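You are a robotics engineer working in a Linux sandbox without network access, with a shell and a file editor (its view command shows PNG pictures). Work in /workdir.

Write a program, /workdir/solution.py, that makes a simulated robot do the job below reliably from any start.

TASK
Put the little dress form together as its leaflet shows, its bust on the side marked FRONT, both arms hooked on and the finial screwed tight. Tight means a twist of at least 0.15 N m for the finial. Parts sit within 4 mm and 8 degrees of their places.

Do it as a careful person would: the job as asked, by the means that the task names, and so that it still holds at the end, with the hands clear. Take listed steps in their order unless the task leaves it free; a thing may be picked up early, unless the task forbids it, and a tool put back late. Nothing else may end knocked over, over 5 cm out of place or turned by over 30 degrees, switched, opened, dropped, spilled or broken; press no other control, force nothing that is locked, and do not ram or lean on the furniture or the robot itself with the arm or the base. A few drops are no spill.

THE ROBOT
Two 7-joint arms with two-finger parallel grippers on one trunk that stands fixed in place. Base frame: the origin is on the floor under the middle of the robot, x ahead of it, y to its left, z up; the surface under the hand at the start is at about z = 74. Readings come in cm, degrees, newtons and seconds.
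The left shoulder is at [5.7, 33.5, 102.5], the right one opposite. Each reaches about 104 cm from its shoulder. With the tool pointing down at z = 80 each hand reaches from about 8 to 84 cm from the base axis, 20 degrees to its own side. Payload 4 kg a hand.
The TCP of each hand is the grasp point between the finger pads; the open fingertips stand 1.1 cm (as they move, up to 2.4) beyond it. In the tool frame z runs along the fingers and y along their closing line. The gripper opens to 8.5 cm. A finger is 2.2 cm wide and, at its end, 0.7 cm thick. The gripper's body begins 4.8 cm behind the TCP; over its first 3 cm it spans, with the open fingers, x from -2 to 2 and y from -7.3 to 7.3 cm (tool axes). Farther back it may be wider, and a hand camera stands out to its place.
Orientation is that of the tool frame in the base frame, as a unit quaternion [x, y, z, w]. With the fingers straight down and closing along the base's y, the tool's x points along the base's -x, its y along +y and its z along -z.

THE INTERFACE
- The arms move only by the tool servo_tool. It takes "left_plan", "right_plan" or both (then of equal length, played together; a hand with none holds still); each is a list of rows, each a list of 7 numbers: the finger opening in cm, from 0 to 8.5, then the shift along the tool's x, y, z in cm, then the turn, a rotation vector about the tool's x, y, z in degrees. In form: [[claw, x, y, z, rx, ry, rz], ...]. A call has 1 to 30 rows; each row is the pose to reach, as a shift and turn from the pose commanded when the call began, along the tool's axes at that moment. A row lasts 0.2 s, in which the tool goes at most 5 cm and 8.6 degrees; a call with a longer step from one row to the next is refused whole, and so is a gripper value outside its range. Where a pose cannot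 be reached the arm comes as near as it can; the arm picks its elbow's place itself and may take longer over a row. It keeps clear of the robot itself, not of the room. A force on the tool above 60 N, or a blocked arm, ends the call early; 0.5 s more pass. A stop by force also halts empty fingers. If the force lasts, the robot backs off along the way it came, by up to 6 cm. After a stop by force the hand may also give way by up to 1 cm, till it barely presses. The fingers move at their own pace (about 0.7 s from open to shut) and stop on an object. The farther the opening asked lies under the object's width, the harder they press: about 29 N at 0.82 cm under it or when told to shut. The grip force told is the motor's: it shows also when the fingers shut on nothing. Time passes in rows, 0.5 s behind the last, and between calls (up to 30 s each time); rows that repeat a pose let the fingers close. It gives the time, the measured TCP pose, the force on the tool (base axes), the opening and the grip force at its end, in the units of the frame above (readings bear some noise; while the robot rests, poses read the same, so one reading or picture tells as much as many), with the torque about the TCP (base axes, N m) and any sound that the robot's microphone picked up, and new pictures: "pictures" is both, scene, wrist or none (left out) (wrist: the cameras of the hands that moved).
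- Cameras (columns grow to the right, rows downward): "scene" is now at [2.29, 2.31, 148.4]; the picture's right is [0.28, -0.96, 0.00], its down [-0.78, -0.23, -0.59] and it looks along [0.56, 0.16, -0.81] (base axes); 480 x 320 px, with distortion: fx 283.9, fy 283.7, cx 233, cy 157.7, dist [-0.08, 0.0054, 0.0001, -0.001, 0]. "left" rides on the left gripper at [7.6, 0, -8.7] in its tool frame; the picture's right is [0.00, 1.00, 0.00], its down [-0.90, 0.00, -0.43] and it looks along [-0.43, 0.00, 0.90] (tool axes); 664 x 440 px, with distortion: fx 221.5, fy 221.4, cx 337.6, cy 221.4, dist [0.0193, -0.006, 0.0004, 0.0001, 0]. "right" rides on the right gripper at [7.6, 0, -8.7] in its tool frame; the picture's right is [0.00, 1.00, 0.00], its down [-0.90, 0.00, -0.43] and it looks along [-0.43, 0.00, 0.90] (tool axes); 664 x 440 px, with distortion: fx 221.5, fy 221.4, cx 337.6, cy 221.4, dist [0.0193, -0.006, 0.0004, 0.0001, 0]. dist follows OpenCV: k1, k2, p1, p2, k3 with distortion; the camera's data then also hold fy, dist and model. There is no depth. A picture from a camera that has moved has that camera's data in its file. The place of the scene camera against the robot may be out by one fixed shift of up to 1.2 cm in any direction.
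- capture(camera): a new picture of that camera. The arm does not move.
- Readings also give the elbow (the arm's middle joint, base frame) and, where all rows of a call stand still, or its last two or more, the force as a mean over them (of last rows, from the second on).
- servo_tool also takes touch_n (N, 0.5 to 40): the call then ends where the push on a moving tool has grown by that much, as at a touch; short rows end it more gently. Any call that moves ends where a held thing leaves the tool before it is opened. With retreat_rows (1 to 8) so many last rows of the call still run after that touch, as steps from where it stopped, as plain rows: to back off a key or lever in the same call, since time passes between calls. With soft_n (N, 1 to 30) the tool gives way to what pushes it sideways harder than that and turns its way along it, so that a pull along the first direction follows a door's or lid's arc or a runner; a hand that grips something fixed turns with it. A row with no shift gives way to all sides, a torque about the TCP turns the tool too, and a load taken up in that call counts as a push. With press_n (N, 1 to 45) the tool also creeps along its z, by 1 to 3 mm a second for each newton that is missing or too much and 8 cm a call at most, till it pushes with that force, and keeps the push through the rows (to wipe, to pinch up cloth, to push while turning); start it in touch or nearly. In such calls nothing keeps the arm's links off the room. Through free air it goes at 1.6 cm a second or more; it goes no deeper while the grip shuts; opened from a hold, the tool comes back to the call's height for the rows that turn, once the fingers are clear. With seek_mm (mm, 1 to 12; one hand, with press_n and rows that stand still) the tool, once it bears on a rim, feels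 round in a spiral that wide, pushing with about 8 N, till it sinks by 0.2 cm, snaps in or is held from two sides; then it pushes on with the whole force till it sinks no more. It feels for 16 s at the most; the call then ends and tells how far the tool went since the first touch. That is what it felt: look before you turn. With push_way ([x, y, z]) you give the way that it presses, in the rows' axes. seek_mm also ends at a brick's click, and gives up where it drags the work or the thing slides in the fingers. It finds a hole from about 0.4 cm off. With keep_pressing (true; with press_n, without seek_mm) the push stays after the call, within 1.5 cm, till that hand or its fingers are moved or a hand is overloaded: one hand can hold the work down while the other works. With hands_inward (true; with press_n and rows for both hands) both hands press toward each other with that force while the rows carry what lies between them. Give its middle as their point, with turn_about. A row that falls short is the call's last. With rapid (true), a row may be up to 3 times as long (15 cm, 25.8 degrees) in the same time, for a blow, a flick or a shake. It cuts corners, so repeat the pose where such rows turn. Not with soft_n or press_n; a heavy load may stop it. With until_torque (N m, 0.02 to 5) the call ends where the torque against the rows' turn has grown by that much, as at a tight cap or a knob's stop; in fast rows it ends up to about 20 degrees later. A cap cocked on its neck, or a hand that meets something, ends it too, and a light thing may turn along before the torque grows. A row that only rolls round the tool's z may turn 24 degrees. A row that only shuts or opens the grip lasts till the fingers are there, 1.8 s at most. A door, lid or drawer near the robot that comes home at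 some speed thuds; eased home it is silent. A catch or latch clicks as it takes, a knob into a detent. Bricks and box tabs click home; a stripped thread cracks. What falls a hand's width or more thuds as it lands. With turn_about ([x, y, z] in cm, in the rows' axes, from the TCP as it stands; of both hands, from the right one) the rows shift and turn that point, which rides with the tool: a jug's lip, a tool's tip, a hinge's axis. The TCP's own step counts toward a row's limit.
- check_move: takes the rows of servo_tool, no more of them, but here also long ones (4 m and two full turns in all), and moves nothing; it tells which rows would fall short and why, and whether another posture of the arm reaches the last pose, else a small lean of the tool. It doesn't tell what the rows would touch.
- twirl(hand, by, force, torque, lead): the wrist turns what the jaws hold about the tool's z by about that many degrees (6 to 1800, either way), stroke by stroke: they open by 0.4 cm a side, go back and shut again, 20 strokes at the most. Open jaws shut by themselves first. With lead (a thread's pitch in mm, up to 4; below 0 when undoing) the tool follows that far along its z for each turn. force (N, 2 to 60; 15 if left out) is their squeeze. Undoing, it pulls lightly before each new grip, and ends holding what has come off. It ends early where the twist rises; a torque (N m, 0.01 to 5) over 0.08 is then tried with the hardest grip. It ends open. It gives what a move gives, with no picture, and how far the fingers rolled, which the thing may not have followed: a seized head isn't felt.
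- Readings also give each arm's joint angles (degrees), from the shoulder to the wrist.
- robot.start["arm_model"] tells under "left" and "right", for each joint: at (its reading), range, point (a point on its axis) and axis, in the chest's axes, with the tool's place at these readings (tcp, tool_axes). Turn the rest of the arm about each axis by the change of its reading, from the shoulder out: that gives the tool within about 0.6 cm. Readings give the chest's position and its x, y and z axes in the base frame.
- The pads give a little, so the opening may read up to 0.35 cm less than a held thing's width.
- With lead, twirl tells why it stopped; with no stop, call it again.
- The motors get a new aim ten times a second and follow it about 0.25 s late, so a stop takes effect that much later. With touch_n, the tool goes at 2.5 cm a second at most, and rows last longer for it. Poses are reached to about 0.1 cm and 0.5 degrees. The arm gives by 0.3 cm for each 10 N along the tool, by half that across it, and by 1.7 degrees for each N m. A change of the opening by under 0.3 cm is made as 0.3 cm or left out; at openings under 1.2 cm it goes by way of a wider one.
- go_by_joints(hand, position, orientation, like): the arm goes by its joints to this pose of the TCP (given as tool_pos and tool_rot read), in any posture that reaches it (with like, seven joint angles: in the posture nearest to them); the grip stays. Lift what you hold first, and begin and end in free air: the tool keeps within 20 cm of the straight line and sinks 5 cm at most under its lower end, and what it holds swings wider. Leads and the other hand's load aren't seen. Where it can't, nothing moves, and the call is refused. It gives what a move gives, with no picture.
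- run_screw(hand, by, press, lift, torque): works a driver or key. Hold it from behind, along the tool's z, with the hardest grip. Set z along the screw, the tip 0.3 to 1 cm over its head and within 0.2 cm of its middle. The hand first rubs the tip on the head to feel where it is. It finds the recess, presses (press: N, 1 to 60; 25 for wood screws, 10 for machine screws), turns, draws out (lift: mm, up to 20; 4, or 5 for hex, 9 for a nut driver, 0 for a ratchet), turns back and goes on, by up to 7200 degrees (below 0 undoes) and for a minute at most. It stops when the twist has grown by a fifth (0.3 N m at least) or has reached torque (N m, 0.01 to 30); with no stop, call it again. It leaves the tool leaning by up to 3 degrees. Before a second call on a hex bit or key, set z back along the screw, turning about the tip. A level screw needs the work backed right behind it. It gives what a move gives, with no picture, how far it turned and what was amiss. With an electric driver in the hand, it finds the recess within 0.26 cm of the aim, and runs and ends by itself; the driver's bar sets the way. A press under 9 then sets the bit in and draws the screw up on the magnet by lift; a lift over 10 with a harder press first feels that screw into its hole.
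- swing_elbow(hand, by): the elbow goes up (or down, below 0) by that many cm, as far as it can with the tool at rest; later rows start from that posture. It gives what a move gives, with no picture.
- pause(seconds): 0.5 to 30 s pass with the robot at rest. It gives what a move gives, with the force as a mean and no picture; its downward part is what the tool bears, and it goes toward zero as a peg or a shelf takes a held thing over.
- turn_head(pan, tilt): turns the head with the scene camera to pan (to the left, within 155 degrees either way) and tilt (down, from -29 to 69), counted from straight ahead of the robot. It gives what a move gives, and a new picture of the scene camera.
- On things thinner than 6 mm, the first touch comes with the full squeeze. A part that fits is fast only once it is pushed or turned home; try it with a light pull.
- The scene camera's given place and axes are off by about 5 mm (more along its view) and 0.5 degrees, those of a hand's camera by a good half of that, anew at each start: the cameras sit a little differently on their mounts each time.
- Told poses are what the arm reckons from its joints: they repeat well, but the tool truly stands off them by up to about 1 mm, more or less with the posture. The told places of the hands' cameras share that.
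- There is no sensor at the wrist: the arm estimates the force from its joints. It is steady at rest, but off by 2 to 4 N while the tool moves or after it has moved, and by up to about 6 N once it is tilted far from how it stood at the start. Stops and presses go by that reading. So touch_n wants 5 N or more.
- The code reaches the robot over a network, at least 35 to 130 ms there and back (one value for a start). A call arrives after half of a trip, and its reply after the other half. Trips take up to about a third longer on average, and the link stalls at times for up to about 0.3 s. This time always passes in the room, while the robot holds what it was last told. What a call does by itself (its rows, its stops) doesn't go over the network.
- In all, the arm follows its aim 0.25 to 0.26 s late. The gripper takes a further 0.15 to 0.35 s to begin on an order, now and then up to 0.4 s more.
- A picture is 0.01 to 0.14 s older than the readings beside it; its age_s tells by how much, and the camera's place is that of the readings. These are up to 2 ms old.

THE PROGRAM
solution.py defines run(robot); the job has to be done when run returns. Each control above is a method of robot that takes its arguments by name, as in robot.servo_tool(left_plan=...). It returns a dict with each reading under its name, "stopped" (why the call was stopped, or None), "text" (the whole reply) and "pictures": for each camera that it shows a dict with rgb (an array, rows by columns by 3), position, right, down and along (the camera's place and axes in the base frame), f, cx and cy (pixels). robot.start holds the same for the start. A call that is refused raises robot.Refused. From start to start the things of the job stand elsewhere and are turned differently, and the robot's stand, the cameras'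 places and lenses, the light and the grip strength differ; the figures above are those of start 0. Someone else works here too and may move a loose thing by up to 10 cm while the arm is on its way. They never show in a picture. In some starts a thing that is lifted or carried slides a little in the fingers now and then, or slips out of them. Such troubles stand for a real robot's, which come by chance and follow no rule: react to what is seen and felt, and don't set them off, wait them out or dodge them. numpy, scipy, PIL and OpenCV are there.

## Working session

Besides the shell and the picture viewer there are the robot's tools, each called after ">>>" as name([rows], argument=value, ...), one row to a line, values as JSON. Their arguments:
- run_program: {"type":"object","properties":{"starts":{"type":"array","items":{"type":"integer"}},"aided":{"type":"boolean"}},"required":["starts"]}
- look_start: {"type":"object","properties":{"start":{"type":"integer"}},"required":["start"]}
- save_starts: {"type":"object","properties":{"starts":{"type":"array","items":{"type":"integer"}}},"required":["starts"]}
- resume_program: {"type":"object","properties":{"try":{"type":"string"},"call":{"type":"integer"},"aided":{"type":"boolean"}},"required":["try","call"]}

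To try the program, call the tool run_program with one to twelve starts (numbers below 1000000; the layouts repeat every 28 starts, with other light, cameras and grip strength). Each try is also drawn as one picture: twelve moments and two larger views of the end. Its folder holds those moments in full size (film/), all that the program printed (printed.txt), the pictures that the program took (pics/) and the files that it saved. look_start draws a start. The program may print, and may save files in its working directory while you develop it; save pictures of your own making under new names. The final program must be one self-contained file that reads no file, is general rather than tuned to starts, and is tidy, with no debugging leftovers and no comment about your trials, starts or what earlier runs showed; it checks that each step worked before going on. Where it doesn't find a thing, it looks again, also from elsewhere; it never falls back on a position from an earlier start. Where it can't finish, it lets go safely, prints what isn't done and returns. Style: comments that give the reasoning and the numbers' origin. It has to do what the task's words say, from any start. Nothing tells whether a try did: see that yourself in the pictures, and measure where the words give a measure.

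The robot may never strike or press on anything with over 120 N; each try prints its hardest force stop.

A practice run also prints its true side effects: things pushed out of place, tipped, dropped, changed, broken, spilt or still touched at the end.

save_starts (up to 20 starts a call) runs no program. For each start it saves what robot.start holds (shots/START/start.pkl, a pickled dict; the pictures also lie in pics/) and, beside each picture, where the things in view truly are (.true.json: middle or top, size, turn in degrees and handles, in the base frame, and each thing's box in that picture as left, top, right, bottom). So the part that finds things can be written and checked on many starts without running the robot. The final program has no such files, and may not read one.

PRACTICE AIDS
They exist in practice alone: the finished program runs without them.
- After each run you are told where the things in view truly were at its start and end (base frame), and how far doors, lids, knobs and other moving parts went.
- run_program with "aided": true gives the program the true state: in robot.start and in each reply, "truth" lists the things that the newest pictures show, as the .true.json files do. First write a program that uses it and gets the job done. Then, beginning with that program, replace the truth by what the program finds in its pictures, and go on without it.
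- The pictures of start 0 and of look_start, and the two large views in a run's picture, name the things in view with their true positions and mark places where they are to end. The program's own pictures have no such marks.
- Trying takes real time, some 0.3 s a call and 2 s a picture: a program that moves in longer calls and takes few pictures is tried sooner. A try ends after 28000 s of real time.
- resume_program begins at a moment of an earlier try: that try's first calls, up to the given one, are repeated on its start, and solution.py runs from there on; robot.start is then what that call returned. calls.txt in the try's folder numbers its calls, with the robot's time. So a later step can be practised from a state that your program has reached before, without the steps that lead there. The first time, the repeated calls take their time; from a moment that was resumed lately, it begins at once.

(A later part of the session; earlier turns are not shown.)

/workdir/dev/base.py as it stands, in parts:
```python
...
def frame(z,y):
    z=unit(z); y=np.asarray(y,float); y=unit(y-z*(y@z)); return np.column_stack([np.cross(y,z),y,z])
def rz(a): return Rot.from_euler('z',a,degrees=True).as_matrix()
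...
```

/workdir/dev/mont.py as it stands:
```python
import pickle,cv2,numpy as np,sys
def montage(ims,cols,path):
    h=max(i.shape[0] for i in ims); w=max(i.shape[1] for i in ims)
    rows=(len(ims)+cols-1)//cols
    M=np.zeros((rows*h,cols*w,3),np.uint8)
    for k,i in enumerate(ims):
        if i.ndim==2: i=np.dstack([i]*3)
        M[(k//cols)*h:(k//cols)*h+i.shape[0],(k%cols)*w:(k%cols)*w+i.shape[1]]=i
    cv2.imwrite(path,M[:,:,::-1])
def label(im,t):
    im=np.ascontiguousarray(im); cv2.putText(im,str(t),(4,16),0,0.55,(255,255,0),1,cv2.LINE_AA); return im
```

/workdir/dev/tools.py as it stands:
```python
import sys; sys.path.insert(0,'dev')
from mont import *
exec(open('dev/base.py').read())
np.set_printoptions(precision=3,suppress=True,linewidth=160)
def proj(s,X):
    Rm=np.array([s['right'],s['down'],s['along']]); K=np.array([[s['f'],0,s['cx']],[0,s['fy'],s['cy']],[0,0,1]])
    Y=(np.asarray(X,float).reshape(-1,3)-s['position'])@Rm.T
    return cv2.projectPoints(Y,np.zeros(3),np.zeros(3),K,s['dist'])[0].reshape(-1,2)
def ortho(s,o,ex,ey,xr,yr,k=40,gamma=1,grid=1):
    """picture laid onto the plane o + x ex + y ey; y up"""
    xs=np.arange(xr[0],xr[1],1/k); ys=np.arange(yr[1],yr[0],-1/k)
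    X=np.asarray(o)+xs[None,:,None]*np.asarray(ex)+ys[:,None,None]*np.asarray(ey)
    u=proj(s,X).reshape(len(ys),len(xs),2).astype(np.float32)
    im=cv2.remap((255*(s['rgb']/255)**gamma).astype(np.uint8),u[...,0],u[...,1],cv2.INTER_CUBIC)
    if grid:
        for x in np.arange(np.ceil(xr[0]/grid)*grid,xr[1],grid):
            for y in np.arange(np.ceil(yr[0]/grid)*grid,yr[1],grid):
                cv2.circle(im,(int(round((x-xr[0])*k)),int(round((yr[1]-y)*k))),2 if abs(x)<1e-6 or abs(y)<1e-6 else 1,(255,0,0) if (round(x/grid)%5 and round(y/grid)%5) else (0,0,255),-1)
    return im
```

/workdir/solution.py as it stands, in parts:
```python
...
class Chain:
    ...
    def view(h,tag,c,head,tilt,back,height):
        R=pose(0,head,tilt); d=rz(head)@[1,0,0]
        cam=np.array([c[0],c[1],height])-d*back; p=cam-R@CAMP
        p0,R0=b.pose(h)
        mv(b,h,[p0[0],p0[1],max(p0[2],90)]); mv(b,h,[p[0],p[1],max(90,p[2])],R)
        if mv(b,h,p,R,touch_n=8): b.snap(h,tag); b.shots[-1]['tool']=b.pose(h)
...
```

View /workdir/pics/a.png

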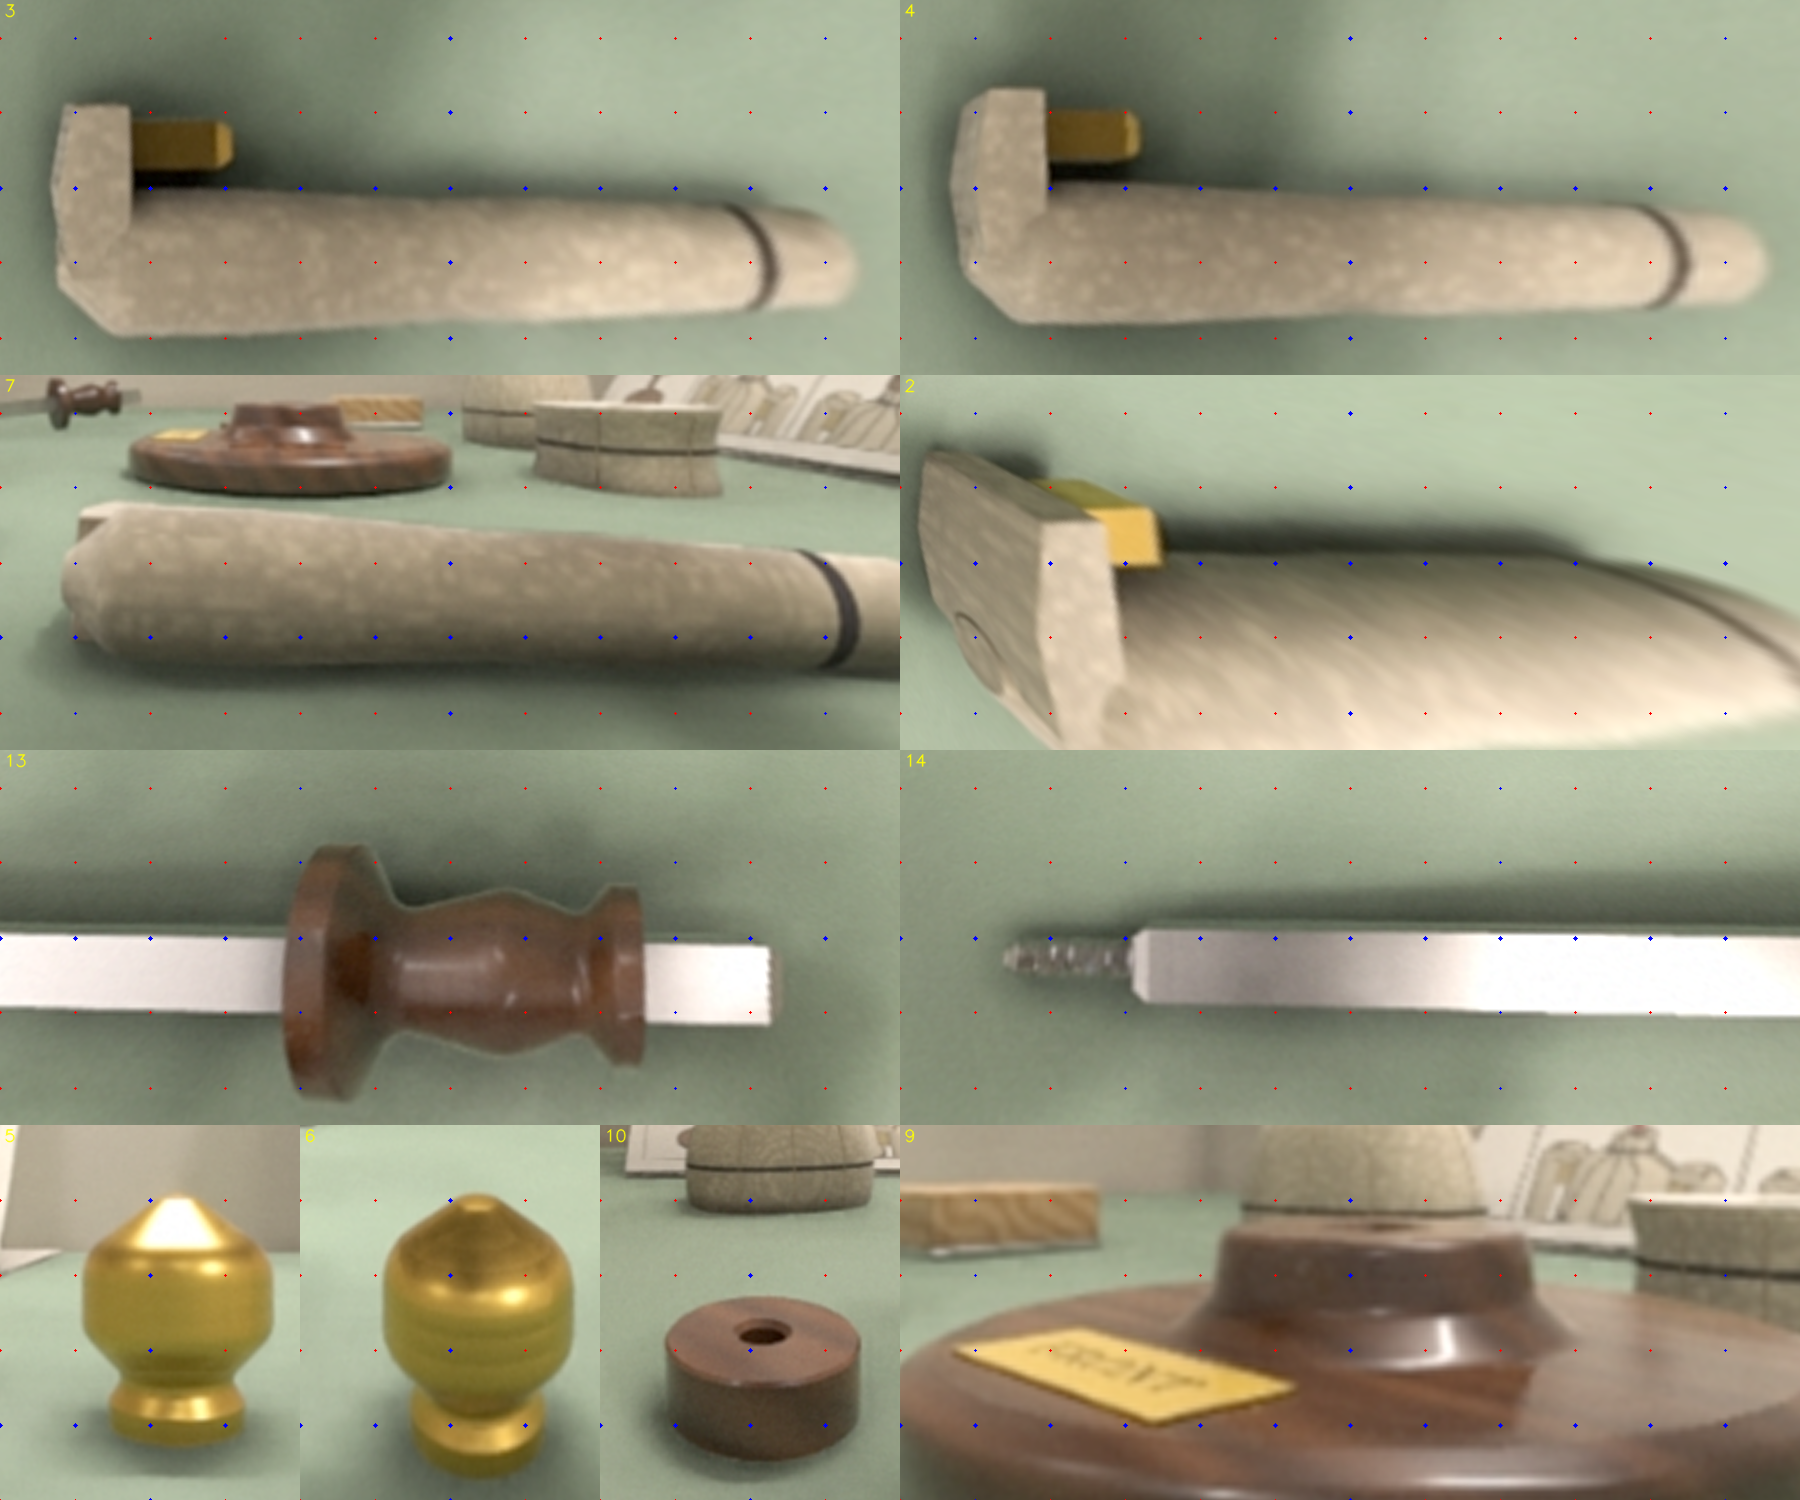

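```bash
cd /workdir; mkdir -p src; cat > src/00_head.py <<'E'
import itertools

import cv2
import numpy as np
from scipy import ndimage
from scipy.spatial import ConvexHull, cKDTree
from scipy.spatial.transform import Rotation

HANDS = ("left", "right")
OTHER = {"left": "right", "right": "left"}
SIDE = {"left": 1.0, "right": -1.0}
UP = np.array([0.0, 0.0, 1.0])


class Trouble(Exception):
    """A step did not work out; the text says what was seen or felt."""


# ---------------------------------------------------------------- poses
# A pose is a 4 x 4 matrix. Lengths are in cm and angles in degrees throughout.

def unit(v):
    return np.asarray(v, float) / np.linalg.norm(v)


def shift(x=0.0, y=0.0, z=0.0):
    pose = np.eye(4)
    pose[:3, 3] = x, y, z
    return pose


def turn(x=0.0, y=0.0, z=0.0):
    """The pose that turns by this rotation vector."""
    pose = np.eye(4)
    pose[:3, :3] = Rotation.from_rotvec([x, y, z], degrees=True).as_matrix()
    return pose


def inv(pose):
    out = np.eye(4)
    out[:3, :3] = pose[:3, :3].T
    out[:3, 3] = -pose[:3, :3].T @ pose[:3, 3]
    return out


def put(pose, points):
    """Points of a pose's own frame, given in its parent's frame."""
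    return np.asarray(points, float) @ pose[:3, :3].T + pose[:3, 3]


def placed(pose, point):
    """The same axes at another place."""
    out = pose.copy()
    out[:3, 3] = point
    return out


def six(pose):
    """Shift and rotation vector of a pose."""
    return np.r_[pose[:3, 3], Rotation.from_matrix(pose[:3, :3]).as_rotvec(degrees=True)]


def from_six(v):
    return shift(*v[:3]) @ turn(*v[3:])


def gap(a, b):
    """Distance and angle between two poses."""
    d = six(inv(a) @ b)
    return np.linalg.norm(d[:3]), np.linalg.norm(d[3:])


def angle(u, v):
    return np.degrees(np.arccos(np.clip(unit(u) @ unit(v), -1, 1)))


def heading(v):
    return np.degrees(np.arctan2(v[1], v[0]))


def lean(head, tilt, flip=False):
    """Tool axes: fingers `tilt` off straight down, pointing towards `head`, closing level.

    The hand's camera is on the underside, or with `flip` on the upper side.
    """
    return turn(z=head) @ turn(y=180.0 - tilt) @ turn(z=180.0 * flip)


E
cat > src/10_solid.py <<'E'
# ---------------------------------------------------------------- shapes

class Solid:
    """A thing made of convex pieces, each given as (material, corner points)."""

    def __init__(self, pieces):
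        self.materials = [material for material, _ in pieces]
        self.corners = [np.asarray(points, float) for _, points in pieces]
        self.planes = [np.unique(ConvexHull(c).equations.round(5), axis=0) for c in self.corners]
        self.centres = np.array([(c.max(0) + c.min(0)) / 2 for c in self.corners])
        self.radii = np.array([np.linalg.norm(c - m, axis=1).max()
                               for c, m in zip(self.corners, self.centres)])
        self.points = np.vstack(self.corners)
        self.middle = (self.points.max(0) + self.points.min(0)) / 2
        self.radius = np.linalg.norm(self.points - self.middle, axis=1).max()
        self.cached_skin = None

    def hit(self, origin, rays):
        """How far along each unit ray it is first met (inf: never), and in which material."""
        depth = np.full(len(rays), np.inf)
        material = np.full(len(rays), -1)
        to = self.centres - origin
        near = (to ** 2).sum(1) - (rays @ to.T) ** 2 < self.radii ** 2
        for k in np.flatnonzero(near.any(0)):
            rows = np.flatnonzero(near[:, k])
            normals, offsets = self.planes[k][:, :3], self.planes[k][:, 3]
            slope = rays[rows] @ normals.T
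            t = -(normals @ origin + offsets) / np.where(np.abs(slope) < 1e-9, 1e-9, slope)
            enter = np.where(slope <= -1e-9, t, -np.inf).max(1)
            leave = np.where(slope > -1e-9, t, np.inf).min(1)
            first = (enter < leave) & (enter > 0) & (enter < depth[rows])
            depth[rows[first]] = enter[first]
            material[rows[first]] = self.materials[k]
        return depth, material

    def skin(self):
        """Points about 0.4 cm apart all over its surface."""
        if self.cached_skin is None:
            points = []
            for corners in self.corners:
                for a, b, c in corners[ConvexHull(corners).simplices]:
                    n = int(max(map(np.linalg.norm, (a - b, b - c, c - a))) / 0.4) + 1
                    i, j = np.triu_indices(n + 1)
                    points.append(a + np.outer(i / n, b - a) + np.outer(1 - j / n, c - a))
            points = np.vstack(points)
            _, keep = np.unique(np.round(points / 0.4), axis=0, return_index=True)
            self.cached_skin = points[keep]
        return self.cached_skin


def box(x, y, z):
    """Corners of a box, from the two ends along each axis."""
    return np.array(list(itertools.product(x, y, z)), float)


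def ring(z, rx, ry=None, power=2.0, count=32):
    """A level circle or superellipse."""
    t = np.arange(count) * 2 * np.pi / count
    x, y = (np.sign(w) * np.abs(w) ** (2 / power) for w in (np.cos(t), np.sin(t)))
    return np.c_[rx * x, (rx if ry is None else ry) * y, np.full(count, z)]


def square(z, half):
    return box((-half, half), (-half, half), (z,))


def stack(material, rings, breaks=()):
    """Pieces through a row of rings, cut at `breaks`, where the outline bends inwards."""
    cuts = [0, *breaks, len(rings) - 1]
    return [(material, np.vstack(rings[a:b + 1])) for a, b in zip(cuts, cuts[1:])]


def turned(material, profile, breaks=(), count=32):
    """A body of revolution, from its (height, radius) pairs."""
    return stack(material, [ring(z, r, count=count) for z, r in profile], breaks)


def hole(outline):
    """The dark mouth of a hole, as a film on the face that it is in."""
    return [(DARK, np.vstack([outline - 0.004 * UP, outline + 0.004 * UP]))]


FABRIC, WOOD, BRASS, STEEL, DARK, RUBBER = range(6)

E
cat > src/20_view.py <<'E'
# ---------------------------------------------------------------- pictures

class View:
    """One picture, with the camera's data. `mount` is the shared correction of its camera."""

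    def __init__(self, picture, mount, tool=None):
        self.rgb = picture["rgb"].astype(np.float32)
        told = np.column_stack([picture["right"], picture["down"], picture["along"]])
        self.told = shift(*picture["position"])
        self.told[:3, :3] = Rotation.from_matrix(told).as_matrix()
        self.focus = np.array([picture["f"], picture["fy"]])
        self.centre = np.array([picture["cx"], picture["cy"]])
        self.dist = np.asarray(picture["dist"], float)
        self.mount, self.tool = mount, tool
        self.hides = []      # (solid, pose) of what may stand in front: hands and their loads

    @property
    def pose(self):
        return self.told @ from_six(self.mount)

    def to_pixels(self, flat):
        """Pixels of points on the plane one unit before the lens (OpenCV's lens model)."""
        k1, k2, p1, p2, k3 = self.dist
        x, y = flat[..., 0], flat[..., 1]
        r = x * x + y * y
        grow = 1 + r * (k1 + r * (k2 + r * k3))
        return np.stack([x * grow + 2 * p1 * x * y + p2 * (r + 2 * x * x),
                         y * grow + p1 * (r + 2 * y * y) + 2 * p2 * x * y], -1) * self.focus + self.centre

    def to_flat(self, pixels):
        flat = (pixels - self.centre) / self.focus
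        for _ in range(6):
            flat = flat + (pixels - self.to_pixels(flat)) / self.focus
        return flat

    def project(self, points, border=2):
        """Pixels of points of the base frame, and which of them are in the picture."""
        seen = put(inv(self.pose), points)
        flat = seen[..., :2] / np.maximum(seen[..., 2:], 1e-3)
        pixels = self.to_pixels(np.clip(flat, -1.8, 1.8))
        size = np.array(self.rgb.shape[1::-1])
        return pixels, (seen[..., 2] > 1) & ((pixels >= border) & (pixels < size - 1 - border)).all(-1)

    def rays(self, flat):
        rays = np.c_[flat, np.ones(len(flat))] @ self.pose[:3, :3].T
        return rays / np.linalg.norm(rays, axis=1)[:, None]

    def at_height(self, pixels, z):
        """Where the sight lines of these pixels reach the height z."""
        rays, eye = self.rays(self.to_flat(np.atleast_2d(pixels))), self.pose[:3, 3]
        return eye + rays * ((z - eye[2]) / np.minimum(rays[:, 2], -1e-3))[:, None]

    def cast(self, flat, things):
        """Depth, material and index of the first of `things` on each sight line."""
        rays, eye = self.rays(flat), self.pose[:3, 3]
        depth, material, index = np.full(len(rays), np.inf), np.full(len(rays), -1), np.full(len(rays), -1)
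        for k, (solid, pose) in enumerate(things):
            d, m = solid.hit(put(inv(pose), eye), rays @ pose[:3, :3])
            first = d < depth
            depth[first], material[first], index[first] = d[first], m[first], k
        return depth, material, index

    def sample(self, image, pixels):
        pixels = np.asarray(pixels, np.float32)
        return np.stack([ndimage.map_coordinates(layer, [pixels[..., 1], pixels[..., 0]], order=1, mode="nearest")
                         for layer in np.moveaxis(np.atleast_3d(image), 2, 0)], -1)


def outline(view, solid, pose, others, spacing=2.5):
    """The points of a solid's outline that the view ought to show as edges.

    Gives the points in the solid's frame, their outward directions in the picture, their
    materials, and the pieces' corners that they lie between.
    """
    in_camera = inv(view.pose) @ pose
    found = []
    for k, corners in enumerate(solid.corners):
        seen = put(in_camera, corners)
        if seen[:, 2].min() < 0.5:
            continue
        flat = seen[:, :2] / seen[:, 2:]
        a = cv2.convexHull(flat.astype(np.float32) * 200, returnPoints=False)[:, 0]
        b = np.roll(a, -1)
        side = flat[b] - flat[a]
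        length = np.linalg.norm(side, axis=1) + 1e-12
        run = np.r_[0, np.cumsum(length)]
        count = int(np.clip(run[-1] * view.focus[0] / spacing, 8, 400))
        at = (np.arange(count) + 0.5) * run[-1] / count
        e = np.searchsorted(run, at) - 1
        t = (at - run[e]) / length[e]
        t = t * seen[a[e], 2] / (t * seen[a[e], 2] + (1 - t) * seen[b[e], 2])    # undo the perspective
        found.append(np.c_[corners[a[e]] + t[:, None] * (corners[b[e]] - corners[a[e]]),
                           side[e, 1] / length[e], -side[e, 0] / length[e],
                           np.full(count, solid.materials[k]), np.full(count, k), a[e], b[e], t])
    found = np.vstack(found) if found else np.zeros((0, 10))
    found = found[view.project(put(pose, found[:, :3]), border=6)[1]]
    seen, normal, material = put(in_camera, found[:, :3]), found[:, 3:5], found[:, 5]
    flat, distance = seen[:, :2] / seen[:, 2:], np.linalg.norm(seen, axis=1)
    things = [(solid, pose), *others, *view.hides]
    # An edge shows if its own material lies inside it, and something else, farther off, outside.
    keep = np.ones(len(found), bool)
    for step in (-2.0, -0.7, 0.7, 2.5):
        rows = np.flatnonzero(keep)
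        depth, met, index = view.cast(flat[rows] + normal[rows] * step / view.focus[0], things)
        if step < 0:
            keep[rows] = (index == 0) & (met == material[rows])
        else:
            slack = 0.25 + 3 * step * distance[rows] / view.focus[0]
            keep[rows] = (met != material[rows]) & (depth > distance[rows] - slack)
    return found[keep]


# Brightness edges also come from shadows, so the two colour differences count three times as much.
OPPONENT = np.array([[0.35, 0.45, 0.2], [3.0, -3.0, 0.0], [-0.75, -0.75, 1.5]]).T


def find_edges(view, pixels, normal, material, reach):
    """How far out along its normal each outline point's edge is seen (px), and how clearly (0 to 1)."""
    steps = np.arange(-reach - 3, reach + 3.01, 0.5)
    along = np.c_[-normal[:, 1], normal[:, 0]]
    line = pixels[:, None] + steps[:, None] * normal[:, None]
    colour = sum(view.sample(view.rgb, line + s * along[:, None]) for s in (-1.0, 0.0, 1.0)) / 3
    fitting = resemblance(colour / view.cloth, material)
    value = colour @ OPPONENT
    n = len(steps) - 12
    inner, outer = (sum(value[:, k:k + n] for k in ks) / 3 for ks in ((3, 4, 5), (7, 8, 9)))
    strength = np.linalg.norm(outer - inner, axis=2)
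    inside, outside = (sum(fitting[:, k:k + n] for k in ks) / 3 for ks in ((1, 2, 3), (9, 10, 11)))
    score = np.sqrt(strength) * (0.1 + inside) * (1.3 - outside) * np.exp(-0.5 * (steps[6:-6] / reach) ** 2)
    peak = np.ones_like(score, bool)
    peak[:, 1:] &= strength[:, 1:] >= strength[:, :-1]
    peak[:, :-1] &= strength[:, :-1] >= strength[:, 1:]
    peak[:, [0, -1]] = False
    best, rows = (score * peak).argmax(1).clip(1, n - 2), np.arange(len(score))
    low, top, high = (strength[rows, best + k] for k in (-1, 0, 1))
    offset = steps[6 + best] + 0.25 * (high - low) / np.maximum(2 * top - low - high, 1e-3)
    clear = peak[rows, best] * np.clip((top / view.cloth[1] - 0.05) / 0.12, 0, 1)
    return offset.clip(-reach, reach), clear * np.clip(0.2 + 1.6 * inside[rows, best], 0, 1)


E
python3 - <<'E'
# colours of the parts relative to the table, over all saved starts
import sys; sys.path.insert(0,'dev')
exec(open('dev/tools.py').read())
import json
out={}
for s in range(28):
    st=pickle.load(open(f'shots/{s}/start.pkl','rb'))
    for c in('left','right'):
        p=st['pictures'][c]; im=cv2.blur(p['rgb'].astype(np.float32),(3,3))
        tp=np.array(st[c+'_tool_pos']); 
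        if s<4: print(c,np.array(p['position'])-tp,p['along'],st[c+'_tool_rot'],p['f'],p['dist'])
        G=np.array([[x,y,74] for x in np.arange(35,60,1.) for y in np.arange(-20,20,1.)]); u=proj(p,G).round().astype(int); ok=(u>=0).all(1)&(u[:,0]<664)&(u[:,1]<440); col=im[u[ok,1],u[ok,0]]
        cl=np.median(col,0); out.setdefault('cloth',[]).append(cl)
        l=np.log(col/cl); out.setdefault('cloth spread',[]).append(np.percentile(abs(np.c_[l[:,0]-l[:,1],l[:,2]-l[:,1],l[:,1]]),80,axis=0))
        for t in json.load(open(f'shots/{s}/pics/000_{c}.true.json'))['things']:
            off={'hip section':[1.8,0,2.3],'waist section':[1.8,0,1.3],'bust section':[2.3,0,2.5],'finial':[0,0,.3],'dress form foot':[4,0,0],'pole holder':[1.7,1.7,1.1],'square pole':[0,0,.3],'neck cap':[.8,0,.5],'padded arm':[0,0,.5]}.get(t['name'])
            if off is None: continue
            u=proj(p,np.array(t['centre'])+rz(t['yaw'])@off)[0].round().astype(int)
            if not(0<u[0]<664 and 0<u[1]<245): continue
            l=np.log(im[u[1],u[0]]/cl); out.setdefault(t['name'],[]).append([l[0]-l[1],l[2]-l[1],l[1]])
for k,v in out.items(): print(k,len(v),*np.percentile(v,[0,10,50,90,100],axis=0).T.round(2))
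E
```

```text
left [-7.61  0.03  8.63] [ 0.431  0.002 -0.902] [0.0, 1.0, 0.001, 0.0] 221.5 [ 0.019 -0.006  0.     0.     0.   ]
right [-7.73  0.    8.66] [ 0.433  0.001 -0.902] [0.001, 1.0, 0.0, 0.001] 221.5 [ 0.019 -0.006  0.     0.     0.   ]
left [-7.63  0.03  8.64] [ 0.43  -0.001 -0.903] [0.002, 1.0, 0.0, 0.0] 221.5 [ 0.019 -0.006  0.     0.     0.   ]
right [-7.63  0.11  8.63] [ 0.43  -0.001 -0.903] [0.001, 1.0, 0.0, 0.0] 221.5 [ 0.019 -0.006  0.     0.     0.   ]
left [-7.66  0.06  8.6 ] [ 0.431 -0.002 -0.902] [0.002, 1.0, 0.0, 0.002] 221.5 [ 0.019 -0.006  0.     0.     0.   ]
right [-7.73 -0.08  8.66] [ 0.429  0.    -0.903] [0.0, 1.0, 0.0, 0.0] 221.5 [ 0.019 -0.006  0.     0.     0.   ]
left [-7.62  0.01  8.62] [ 0.431  0.001 -0.902] [0.0, 1.0, 0.0, 0.001] 221.5 [ 0.019 -0.006  0.     0.     0.   ]
right [-7.73  0.06  8.65] [ 0.431  0.    -0.902] [0.0, 1.0, 0.0, 0.0] 221.5 [ 0.019 -0.006  0.     0.     0.   ]
cloth 56 [109.44 118.47 140.17 169.78 188.11] [116.89 132.14 156.44 188.72 213.94] [ 83.22 106.61 129.11 159.86 184.33]
cloth spread 56 [0.01 0.01 0.02 0.02 0.03] [0.01 0.01 0.02 0.02 0.03] [0.07 0.09 0.14 0.17 0.2 ]
square pole 24 [0.06 0.07 0.13 0.17 0.18] [-0.02  0.02  0.11  0.17  0.19] [-0.76 -0.44 -0.21  0.35  0.38]
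hip section 32 [0.18 0.19 0.21 0.22 0.23] [-0.04 -0.02 -0.01  0.02  0.03] [-0.09 -0.02  0.15  0.21  0.23]
padded arm 89 [0.   0.11 0.19 0.2  0.22] [-0.13 -0.07 -0.01  0.02  0.04] [-0.82 -0.41 -0.05  0.12  0.2 ]
waist section 32 [0.13 0.19 0.21 0.22 0.23] [-0.05 -0.02 -0.01  0.01  0.02] [-0.09 -0.    0.11  0.18  0.21]
neck cap 31 [0.   0.24 0.36 0.5  0.59] [-0.28 -0.19 -0.03  0.1   0.1 ] [-1.31 -0.88 -0.58 -0.16 -0.12]
finial 9 [0.22 0.24 0.32 0.4  0.42] [-0.94 -0.88 -0.63 -0.4  -0.33] [-0.36 -0.33  0.03  0.15  0.21]
dress form foot 18 [0.33 0.35 0.39 0.4  0.47] [-0.09 -0.03  0.01  0.04  0.06] [-0.69 -0.59 -0.54 -0.43 -0.38]
bust section 7 [0.18 0.19 0.2  0.23 0.23] [-0.03 -0.03  0.    0.02  0.03] [-0.04  0.02  0.1   0.19  0.19]
```

```bash
cd /workdir; python3 - <<'E'
s=open('src/20_view.py').read()
s=s.replace('''class View:''','''# Colours as (least, most) of log red/green, log blue/green and log green, each taken against the
# table's colour in the same picture, which cancels exposure and colour cast. Read off close-ups.
COLOURS = np.array([
    [(0.13, 0.27), (-0.16, 0.05), (-0.8, 0.6)],     # fabric
    [(0.27, 1.2), (-0.35, 0.2), (-2.5, -0.15)],     # dark wood
    [(0.1, 0.9), (-3.0, -0.35), (-1.5, 0.6)],       # brass
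    [(0.08, 0.22), (0.04, 0.25), (-1.0, 0.9)],      # steel
    [(-0.5, 1.0), (-1.0, 0.6), (-5.0, -0.8)],       # a hole
    [(-0.2, 0.3), (-0.2, 0.35), (-5.0, -0.7)],      # the black fingers
    [(-0.06, 0.035), (-0.07, 0.06), (-1.1, 0.5)],   # the table, lit or in shade
])
CLOTH = 6


def resemblance(relative, material):
    """How much colours, divided by the table's, look like a material (0 to 1)."""
    log = np.log(np.maximum(relative, 0.02))
    value = np.stack([log[..., 0] - log[..., 1], log[..., 2] - log[..., 1], log[..., 1]], -1)
    limits = COLOURS[np.asarray(material, int)]
    if limits.ndim == 3:
        limits = limits[:, None]
    beyond = np.maximum(0, np.maximum(limits[..., 0] - value, value - limits[..., 1]))
    return np.exp(-((beyond / (0.05, 0.08, 0.25)) ** 2).sum(-1))


def table_colour(rgb):
    """The colour of the table: the middle one of the greenest large part of a picture."""
    small = cv2.resize(rgb, None, fx=0.125, fy=0.125, interpolation=cv2.INTER_AREA).reshape(-1, 3)
    small = small[small[:, 1] > 0.55 * np.percentile(small[:, 1], 70)] + 1
    green = np.log(small[:, 1] / small[:, 0])
    return np.median(small[green > np.percentile(green, 96) - 0.05], axis=0)


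class View:''')
s=s.replace('''        told = np.column_stack''','''        self.cloth = table_colour(self.rgb)
        told = np.column_stack''')
open('src/20_view.py','w').write(s)
E
cat > dev/shapefit.py <<'E'
import sys,pickle; sys.path.insert(0,'dev')
from mont import montage,label
for f in('00_head','10_solid','20_view'): exec(open(f'src/{f}.py').read())
np.set_printoptions(precision=3,suppress=True,linewidth=170)
P0=dict(
 foot=[5.7,5.8,5.8,5.55,0.85,1.2,2.3,1.9,1.6,1.8,2.6,0.58,2.9,4.6,2.0],
 pole=[0.5,1.9,1.15,0.8,2.65,1.08,3.7,0.82,5.0,1.7,5.55,6.1,21.2,21.4,0.25,23.2,2.3],
 hip=[2.5,3.85,2.62,3.95,2.6,3.9,2.45,3.55,2.2,3.15,2.5,0.6,4.6],
 waist=[2.2,3.15,2.0,2.85,2.2,3.15,2.5,0.6,2.6],
 bust=[2.2,3.15,2.45,3.45,2.5,3.5,2.2,3.45,1.8,3.25,1.6,2.8,1.35,1.6,1.3,1.4,1.25,1.3,2.5,3.85,0.6,4.2,5.8,0.36,3.1,1.3,2.7,0.6,8.0],
 arm=[1.55,0.9,0.88,0.75,0.72,0.63,0.58,0.4,0.3,1.35,0.55,0.85,0.9,1.0,-9.35,0.9],
 cap=[1.3,1.0,0.3],
 finial=[0.85,0.6,0.65,1.25,1.25,1.25,1.9,1.0,2.25,0.18,2.9],
 finger=[1.1,0.0,0.7,1.1,0.5])
def build(n,p):
    if n=='foot':
        return turned(WOOD,[(0,p[0]),(0.2,p[1]),(p[4],p[2]),(p[5],p[3])],count=48)+turned(WOOD,[(p[5],p[6]),(p[8],p[7]),(p[10],p[9])],[1])+hole(square(p[10],p[11]))+[(BRASS,box((p[12],p[13]),(-p[14],p[14]),(p[5],p[5]+.03)))]
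    if n=='pole':
        return stack(STEEL,[square(0,p[0]-.15),square(.15,p[0]),square(p[1],p[0])])+turned(WOOD,[(p[1],p[2]),(p[16],p[2]),(p[4],p[3]),(p[6],p[5]),(p[8],p[7]),(p[10],p[9]),(p[11],p[9])],[2,4],24)+stack(STEEL,[square(p[11],p[0]),square(p[12],p[0]),square(p[13],p[0]-.2)])+turned(STEEL,[(p[13],p[14]),(p[15]-.2,p[14]),(p[15],.1)],count=12)
    if n=='hip': return stack(FABRIC,[ring(z,p[2*i],p[2*i+1],p[10]) for i,z in enumerate((0,1.0,2.0,3.3,p[12]))])+hole(square(p[12],p[11]))
    if n=='waist': return stack(FABRIC,[ring(z,p[2*i],p[2*i+1],p[6]) for i,z in enumerate((0,1.3,p[8]))],[1])+hole(square(p[8],p[7]))
    if n=='bust':
        o=stack(FABRIC,[ring(z,p[2*i],p[2*i+1],p[18] if i<6 else 2) for i,z in enumerate((0,1.4,2.7,4.2,5.5,6.3,7.0,7.3,p[28]))],[6])+hole(square(p[28],p[27]))
        for s in(-1,1):
            o+=[(BRASS,box((-p[20],p[20]),(s*p[19]-p[20],s*p[19]+p[20]),(p[21],p[22])))]+hole(square(p[22],p[23])+[0,s*p[19],0])
            o+=[(FABRIC,np.vstack([ring(0,r*1.25,r,count=12)[:,[2,1,0]]+[x,s*p[25],p[26]] for x,r in((1.7,1.3),(p[24]-.35,.65),(p[24],.2))]))]
        return o
    if n=='arm':
        limb=[r+[0,p[0],0] for r in(ring(z,r,count=20) for z,r in((p[14],p[7]*.6),(p[14]+.25,p[7]+.1),(-8.3,p[6]),(-7,p[5]),(-5,p[4]),(-3.8,p[3]),(-1.5,p[2]),(0.15,p[1]),(p[15],.3)))]
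        return stack(FABRIC,limb,[5])+[(FABRIC,np.vstack([box((-p[11],p[11]),(-p[10],p[0]),(0,p[12]-.1)),box((-.4,.4),(.4,.8),(p[13],))]))]+stack(BRASS,[square(-p[9],p[8]-.13),square(-p[9]+.18,p[8]),square(0,p[8])])
    if n=='cap': return turned(WOOD,[(0,p[0]),(p[1],p[0])])+hole(ring(p[1],p[2],count=16))
    if n=='finial': return turned(BRASS,[(0,p[0]),(.3,p[0]),(p[2],p[1]),(p[4],p[3]),(p[6],p[5]),(p[8],p[7]),(p[10],p[9])],[2])
    if n=='finger': return [(RUBBER,np.vstack([box((-p[0],p[0]),(s*(4.265+p[1]),s*(4.265+p[1]+p[2])),(p[3]-3.75,p[3]-.3)),box((-p[0]+.15,p[0]-.15),(s*(4.265+p[1]),s*(4.265+p[1]+p[4])),(p[3],))])) for s in(-1,1)]
def lying(c,yaw,tilt): return shift(*c)@turn(z=yaw)@turn(x=tilt)
objs=[['foot',shift(63.5,0,74)@turn(z=180)],['hip',shift(76,12.6,74)@turn(z=9)],['waist',shift(74.6,-.9,74)@turn(z=13)],
 ['bust',shift(47.8,-1.1,74)@turn(z=20)@shift(x=-.3)],['cap',shift(60.9,13.8,74)],['finial',shift(65,-28.1,74)],
 ['pole',lying([43.4,15.4,75.3],-52,95)@shift(z=-11.6)],
 ['arm',lying([51,-12.4,74.7],-66,88)@turn(z=-90)@shift(0,-.95,4.2)],['arm',lying([66.1,-15.6,74.7],-84,88)@turn(z=-90)@shift(0,-.95,4.2)]]
mounts={'left':np.zeros(6),'right':np.zeros(6)}
views=[]
for r in('005','008'):
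    for s in pickle.load(open(f'runs/{r}_start12/shots.pkl','rb')):
        v=View(s,mounts[s['cam']]); v.hand=s['cam']; v.own=np.zeros(6); v.told0=v.told.copy(); views.append(v)
        if 'tool' in s:
            T=shift(*s['tool'][0]); T[:3,:3]=s['tool'][1]; v.tool=T
CAM={h:from_six(np.mean([six(inv(v.tool)@v.told) for v in views if v.tool is not None and v.hand==h],0)) for h in mounts}
for h in mounts: print(h,six(CAM[h]),np.std([six(inv(v.tool)@v.told) for v in views if v.tool is not None and v.hand==h],0))
P={k:np.array(v,float) for k,v in P0.items()}
knuckles=Solid([(RUBBER,box((-2,2),(-7.3,7.3),(-8,-2.4)))]+[(RUBBER,box((-.9,.9),(s*4.9,s*5.6),(-2.6,.5))) for s in(-1,1)])
def solve(reach,shape):
    S={n:Solid(build(n,P[n])) for n in P}
    idx={};N=0
    def add(k,n):
        nonlocal N; idx[k]=slice(N,N+n); N+=n
    for n in P: add(n,len(P[n]))
    for i in range(len(objs)): add(('o',i),6)
    for h in mounts: add(h,6)
    for i in range(len(views)): add(('v',i),6)
    H=np.zeros((N,N)); g=np.zeros(N); stat={}
    DV={n:[[(b[1]-a[1])/1e-3 for a,b in zip(build(n,P[n]),build(n,P[n]+1e-3*e))] for e in np.eye(len(P[n]))] for n in P}
    for vi,v in enumerate(views):
        tool=v.told@inv(CAM[v.hand]); v.draw=[]
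        allo=[(n,T) for n,T in objs]+[('finger',tool)]
        for oi,(n,T) in enumerate(allo):
            c=put(inv(v.pose)@T,S[n].middle)
            if n!='finger' and (c[2]<3 or np.linalg.norm(c)>30): continue
            v.hides=[(knuckles,tool)]
            f=outline(v,S[n],T,[(S[m],U) for j,(m,U) in enumerate(allo) if j!=oi])
            if len(f)<5: continue
            X=put(T,f[:,:3]); u=v.project(X)[0]; off,w=find_edges(v,u,f[:,3:5],f[:,5],reach)
            v.draw.append((u,u+f[:,3:5]*off[:,None],w))
            Y=put(inv(v.pose),X); nn=f[:,3:5]
            gc=v.focus[0]*np.c_[nn/Y[:,2:],-(nn*Y[:,:2]).sum(1)/Y[:,2]**2]
            go=gc@v.pose[:3,:3].T@T[:3,:3]
            Jc=-np.c_[gc,np.radians(np.cross(Y,gc))]
            cols=[np.arange(N)[idx[v.hand]]]; J=[Jc]
            if n!='finger':
                J+=[np.c_[go,np.radians(np.cross(f[:,:3],go))],Jc]; cols+=[np.arange(N)[idx[('o',oi)]],np.arange(N)[idx[('v',vi)]]]
            Js=np.zeros((len(f),len(P[n])))
            for k in np.unique(f[:,6]).astype(int):
                r=f[:,6]==k; a=f[r,7].astype(int); b=f[r,8].astype(int); t=f[r,9:10]
                for j in range(len(P[n])): Js[r,j]=((DV[n][j][k][a]*(1-t)+DV[n][j][k][b]*t)*go[r]).sum(1)
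            J=np.hstack(J+[Js]); cols=np.concatenate(cols+[np.arange(N)[idx[n]]])
            W=w/(1+(off/(reach*.22))**2)**2*(0.1 if n=='finger' else 1)
            H[np.ix_(cols,cols)]+=J.T@(J*W[:,None]); g[cols]+=J.T@(W*off)
            stat.setdefault(n,[]).extend(abs(off[w>.5]))
    def prior(k,sig,cur):
        i=np.arange(N)[idx[k]]; w=1/np.asarray(sig,float)**2*np.ones(len(i)); H[i,i]+=w; g[i]-=w*cur
    for n in P: prior(n,0.05 if shape else 1e-4,P[n]-P0[n])
    prior('finger',[1e-3,1,1,1,1],P['finger']-P0['finger'])
    for n,j in(('foot',10),('hip',12),('waist',8),('bust',28),('pole',15),('cap',1),('finial',10)):
        s=np.full(len(P[n]),10.); s[j]=.003; prior(n,s,P[n]-P0[n])
    for h in mounts: prior(h,[.3]*3+[.4]*3,mounts[h])
    for i,v in enumerate(views): prior(('v',i),[.02]*3+[.05]*3,v.own)
    for i,(n,T) in enumerate(objs):
        if n in('pole','arm'): prior(('o',i),[1,1,1,3,3,1],0)
        else: prior(('o',i),[1,1,.03,.01,.01,3],np.r_[0,0,T[2,3]-74,0,0,0])
    d=np.linalg.solve(H,g)
    for n in P: P[n]+=d[idx[n]]
    for h in mounts: mounts[h]+=d[idx[h]]
    for i,v in enumerate(views): v.own+=d[idx[('v',i)]]; v.told=v.told0@from_six(v.own)
    for i,o in enumerate(objs): o[1]=o[1]@from_six(d[idx[('o',i)]])
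    print(reach,{k:round(float(np.median(x)),2) for k,x in stat.items()},mounts)
if __name__=='__main__':
    for reach,shape in((10,0),(10,0),(8,0),(6,0),(5,1),(4,1),(4,1),(3,1),(3,1),(3,1),(2,1),(2,1)): solve(reach,shape)
    for n in P: print(n,P[n].round(2).tolist())
    for n,T in objs: print(n,T[:3,3],T[:3,2],T[:3,0])
    print(np.std([v.own for v in views],0))
    pickle.dump([(v.rgb.astype(np.uint8),v.draw) for v in views],open('dev/draw.pkl','wb'))
E
time python3 dev/shapefit.py
```

```text
left [  7.634  -0.013  -8.581 -19.967 -19.995  88.468] [0.036 0.028 0.029 0.038 0.075 0.036]
right [  7.664  -0.073  -8.694 -19.96  -20.018  88.423] [0.02  0.054 0.033 0.041 0.066 0.04 ]
10 {'finial': 2.63, 'arm': 2.76, 'finger': 3.72, 'bust': 2.44, 'foot': 2.29, 'waist': 2.22, 'pole': 2.17, 'cap': 2.27, 'hip': 2.18} {'left': array([ 0.085,  0.025, -0.262,  0.036, -0.097, -0.014]), 'right': array([ 0.136,  0.016,  0.047,  0.238, -0.094, -0.132])}
10 {'finial': 1.44, 'arm': 1.11, 'finger': 2.77, 'bust': 1.55, 'foot': 1.25, 'waist': 1.22, 'pole': 1.26, 'cap': 1.75, 'hip': 1.42} {'left': array([ 0.149,  0.041, -0.476,  0.034, -0.225,  0.031]), 'right': array([ 0.219, -0.012,  0.077,  0.261, -0.171, -0.185])}
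8 {'finial': 0.74, 'arm': 0.64, 'finger': 1.83, 'bust': 1.23, 'foot': 0.82, 'waist': 0.74, 'pole': 0.68, 'cap': 1.34, 'hip': 0.96} {'left': array([ 0.19 ,  0.018, -0.596, -0.064, -0.332,  0.093]), 'right': array([ 0.254, -0.045,  0.096,  0.222, -0.199, -0.199])}
6 {'finial': 0.67, 'arm': 0.49, 'finger': 1.18, 'bust': 1.08, 'foot': 0.62, 'waist': 0.55, 'pole': 0.52, 'cap': 1.11, 'hip': 0.8} {'left': array([ 0.2  , -0.005, -0.656, -0.16 , -0.377,  0.14 ]), 'right': array([ 0.265, -0.066,  0.104,  0.18 , -0.208, -0.206])}
5 {'finial': 0.62, 'arm': 0.45, 'finger': 0.86, 'bust': 1.02, 'foot': 0.54, 'waist': 0.46, 'pole': 0.4, 'cap': 1.02, 'hip': 0.76} {'left': array([ 0.188,  0.004, -0.747, -0.16 , -0.363,  0.203]), 'right': array([ 0.275, -0.067,  0.112,  0.167, -0.211, -0.234])}
4 {'finial': 0.28, 'arm': 0.26, 'finger': 0.52, 'bust': 0.62, 'foot': 0.29, 'waist': 0.26, 'pole': 0.22, 'cap': 0.58, 'hip': 0.53} {'left': array([ 0.179,  0.016, -0.811, -0.134, -0.311,  0.243]), 'right': array([ 0.278, -0.068,  0.114,  0.169, -0.206, -0.247])}
4 {'finial': 0.23, 'arm': 0.21, 'finger': 0.48, 'bust': 0.52, 'foot': 0.21, 'waist': 0.22, 'pole': 0.19, 'cap': 0.35, 'hip': 0.48} {'left': array([ 0.169,  0.025, -0.853, -0.108, -0.259,  0.272]), 'right': array([ 0.28 , -0.071,  0.117,  0.171, -0.2  , -0.255])}
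3 {'finial': 0.22, 'arm': 0.19, 'finger': 0.42, 'bust': 0.43, 'foot': 0.17, 'waist': 0.19, 'pole': 0.16, 'cap': 0.23, 'hip': 0.39} {'left': array([ 0.158,  0.029, -0.868, -0.105, -0.237,  0.284]), 'right': array([ 0.278, -0.069,  0.117,  0.177, -0.2  , -0.258])}
3 {'finial': 0.21, 'arm': 0.18, 'finger': 0.44, 'bust': 0.41, 'foot': 0.15, 'waist': 0.18, 'pole': 0.16, 'cap': 0.2, 'hip': 0.35} {'left': array([ 0.148,  0.031, -0.877, -0.103, -0.224,  0.294]), 'right': array([ 0.275, -0.068,  0.117,  0.182, -0.201, -0.258])}
3 {'finial': 0.21, 'arm': 0.18, 'finger': 0.46, 'bust': 0.4, 'foot': 0.15, 'waist': 0.17, 'pole': 0.16, 'cap': 0.19, 'hip': 0.32} {'left': array([ 0.141,  0.033, -0.882, -0.103, -0.216,  0.302]), 'right': array([ 0.273, -0.067,  0.117,  0.186, -0.201, -0.256])}
2 {'finial': 0.19, 'arm': 0.17, 'finger': 0.48, 'bust': 0.35, 'foot': 0.15, 'waist': 0.16, 'pole': 0.16, 'cap': 0.18, 'hip': 0.29} {'left': array([ 0.13 ,  0.034, -0.883, -0.108, -0.216,  0.304]), 'right': array([ 0.267, -0.064,  0.116,  0.192, -0.207, -0.252])}
2 {'finial': 0.2, 'arm': 0.18, 'finger': 0.46, 'bust': 0.35, 'foot': 0.15, 'waist': 0.16, 'pole': 0.16, 'cap': 0.18, 'hip': 0.28} {'left': array([ 0.125,  0.035, -0.884, -0.108, -0.216,  0.304]), 'right': array([ 0.264, -0.062,  0.116,  0.195, -0.209, -0.249])}
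foot [5.64, 5.69, 5.78, 5.4, 0.96, 1.33, 2.3, 1.9, 1.6, 1.85, 2.6, 0.64, 3.08, 4.7, 2.0]
pole [0.47, 1.85, 1.2, 0.79, 2.63, 1.11, 3.67, 0.79, 5.01, 1.74, 5.62, 6.23, 21.2, 21.39, 0.23, 23.2, 2.25]
hip [2.55, 3.89, 2.64, 4.06, 2.63, 4.08, 2.49, 3.76, 2.18, 3.17, 2.52, 0.6, 4.6]
waist [2.18, 3.13, 2.01, 2.87, 2.18, 3.13, 2.42, 0.57, 2.6]
bust [2.22, 3.11, 2.53, 3.4, 2.57, 3.48, 2.31, 3.4, 1.79, 3.25, 1.49, 2.79, 1.35, 1.58, 1.3, 1.4, 1.3, 1.33, 2.46, 3.88, 0.53, 4.09, 5.67, 0.42, 3.09, 1.37, 2.76, 0.53, 8.0]
arm [1.51, 0.9, 0.9, 0.76, 0.77, 0.63, 0.64, 0.5, 0.31, 1.38, 0.49, 0.78, 0.84, 0.92, -9.42, 0.87]
cap [1.41, 1.0, 0.35]
finial [0.88, 0.68, 0.6, 1.22, 1.22, 1.23, 1.93, 1.08, 2.3, 0.27, 2.9]
finger [1.1, 0.02, 0.7, 1.03, 0.5]
foot [63.507 -0.093 74.   ] [0.    0.001 1.   ] [-1.     0.001  0.   ]
hip [76.012 12.55  74.004] [-0. -0.  1.] [0.987 0.158 0.   ]
waist [74.65  -1.005 73.998] [ 0. -0.  1.] [ 0.973  0.23  -0.   ]
bust [47.539 -1.268 73.915] [-0. -0.  1.] [0.941 0.338 0.   ]
cap [60.873 13.741 73.979] [-0. -0.  1.] [ 1.    -0.014  0.   ]
finial [ 64.991 -28.199  74.004] [-0.  0.  1.] [0.999 0.038 0.   ]
pole [52.533 22.398 76.315] [-0.789 -0.609 -0.085] [ 0.615 -0.78  -0.119]
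arm [ 46.758 -13.381  74.774] [-0.913 -0.407  0.034] [ 0.014 -0.114 -0.993]
arm [ 61.757 -15.124  74.767] [-0.995 -0.094  0.033] [-0.022 -0.122 -0.992]
[0.014 0.015 0.012 0.029 0.03  0.026]
real	1m1.703s
user	0m59.616s
sys	0m3.394s
```

```bash
cd /workdir; cat >> dev/mont.py <<'E'
def overlay(rgb,draws,k=3,crop=None,gamma=0.8,pad=12,size=None):
    if crop is None:
        a=np.vstack([d[0] for d in draws]); crop=(*np.maximum(0,a.min(0)-pad).astype(int),*(a.max(0)+pad).astype(int))
    x0,y0,x1,y1=crop; sub=np.asarray(rgb)[y0:y1,x0:x1]
    if size: k=min(size[0]/sub.shape[1],size[1]/sub.shape[0],8)
    im=cv2.resize((255*(sub/255.)**gamma).astype(np.uint8),None,fx=k,fy=k,interpolation=cv2.INTER_CUBIC)
    for u,m,w in draws:
        for a,b,c in zip(u,m,w):
            A=tuple(np.round(((a-[x0,y0]+.5)*k-.5)*8).astype(int).tolist()); B=tuple(np.round(((b-[x0,y0]+.5)*k-.5)*8).astype(int).tolist())
            if c>.3: cv2.line(im,A,B,(0,0,255),1,cv2.LINE_AA,3)
            cv2.circle(im,A,7,(255,0,0) if c>.3 else (255,255,0),-1,cv2.LINE_AA,3)
    return im[::-1,::-1]
E
python3 - <<'E'
import sys; sys.path.insert(0,'dev')
from mont import *
D=pickle.load(open('dev/draw.pkl','rb'))
montage([label(overlay(D[i][0],D[i][1],2.2,(195,100,480,320)),i) for i in(12,13,15,17,30,38,46,41,43)],3,'pics/a.png')
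E
```

```text
(no output)
```

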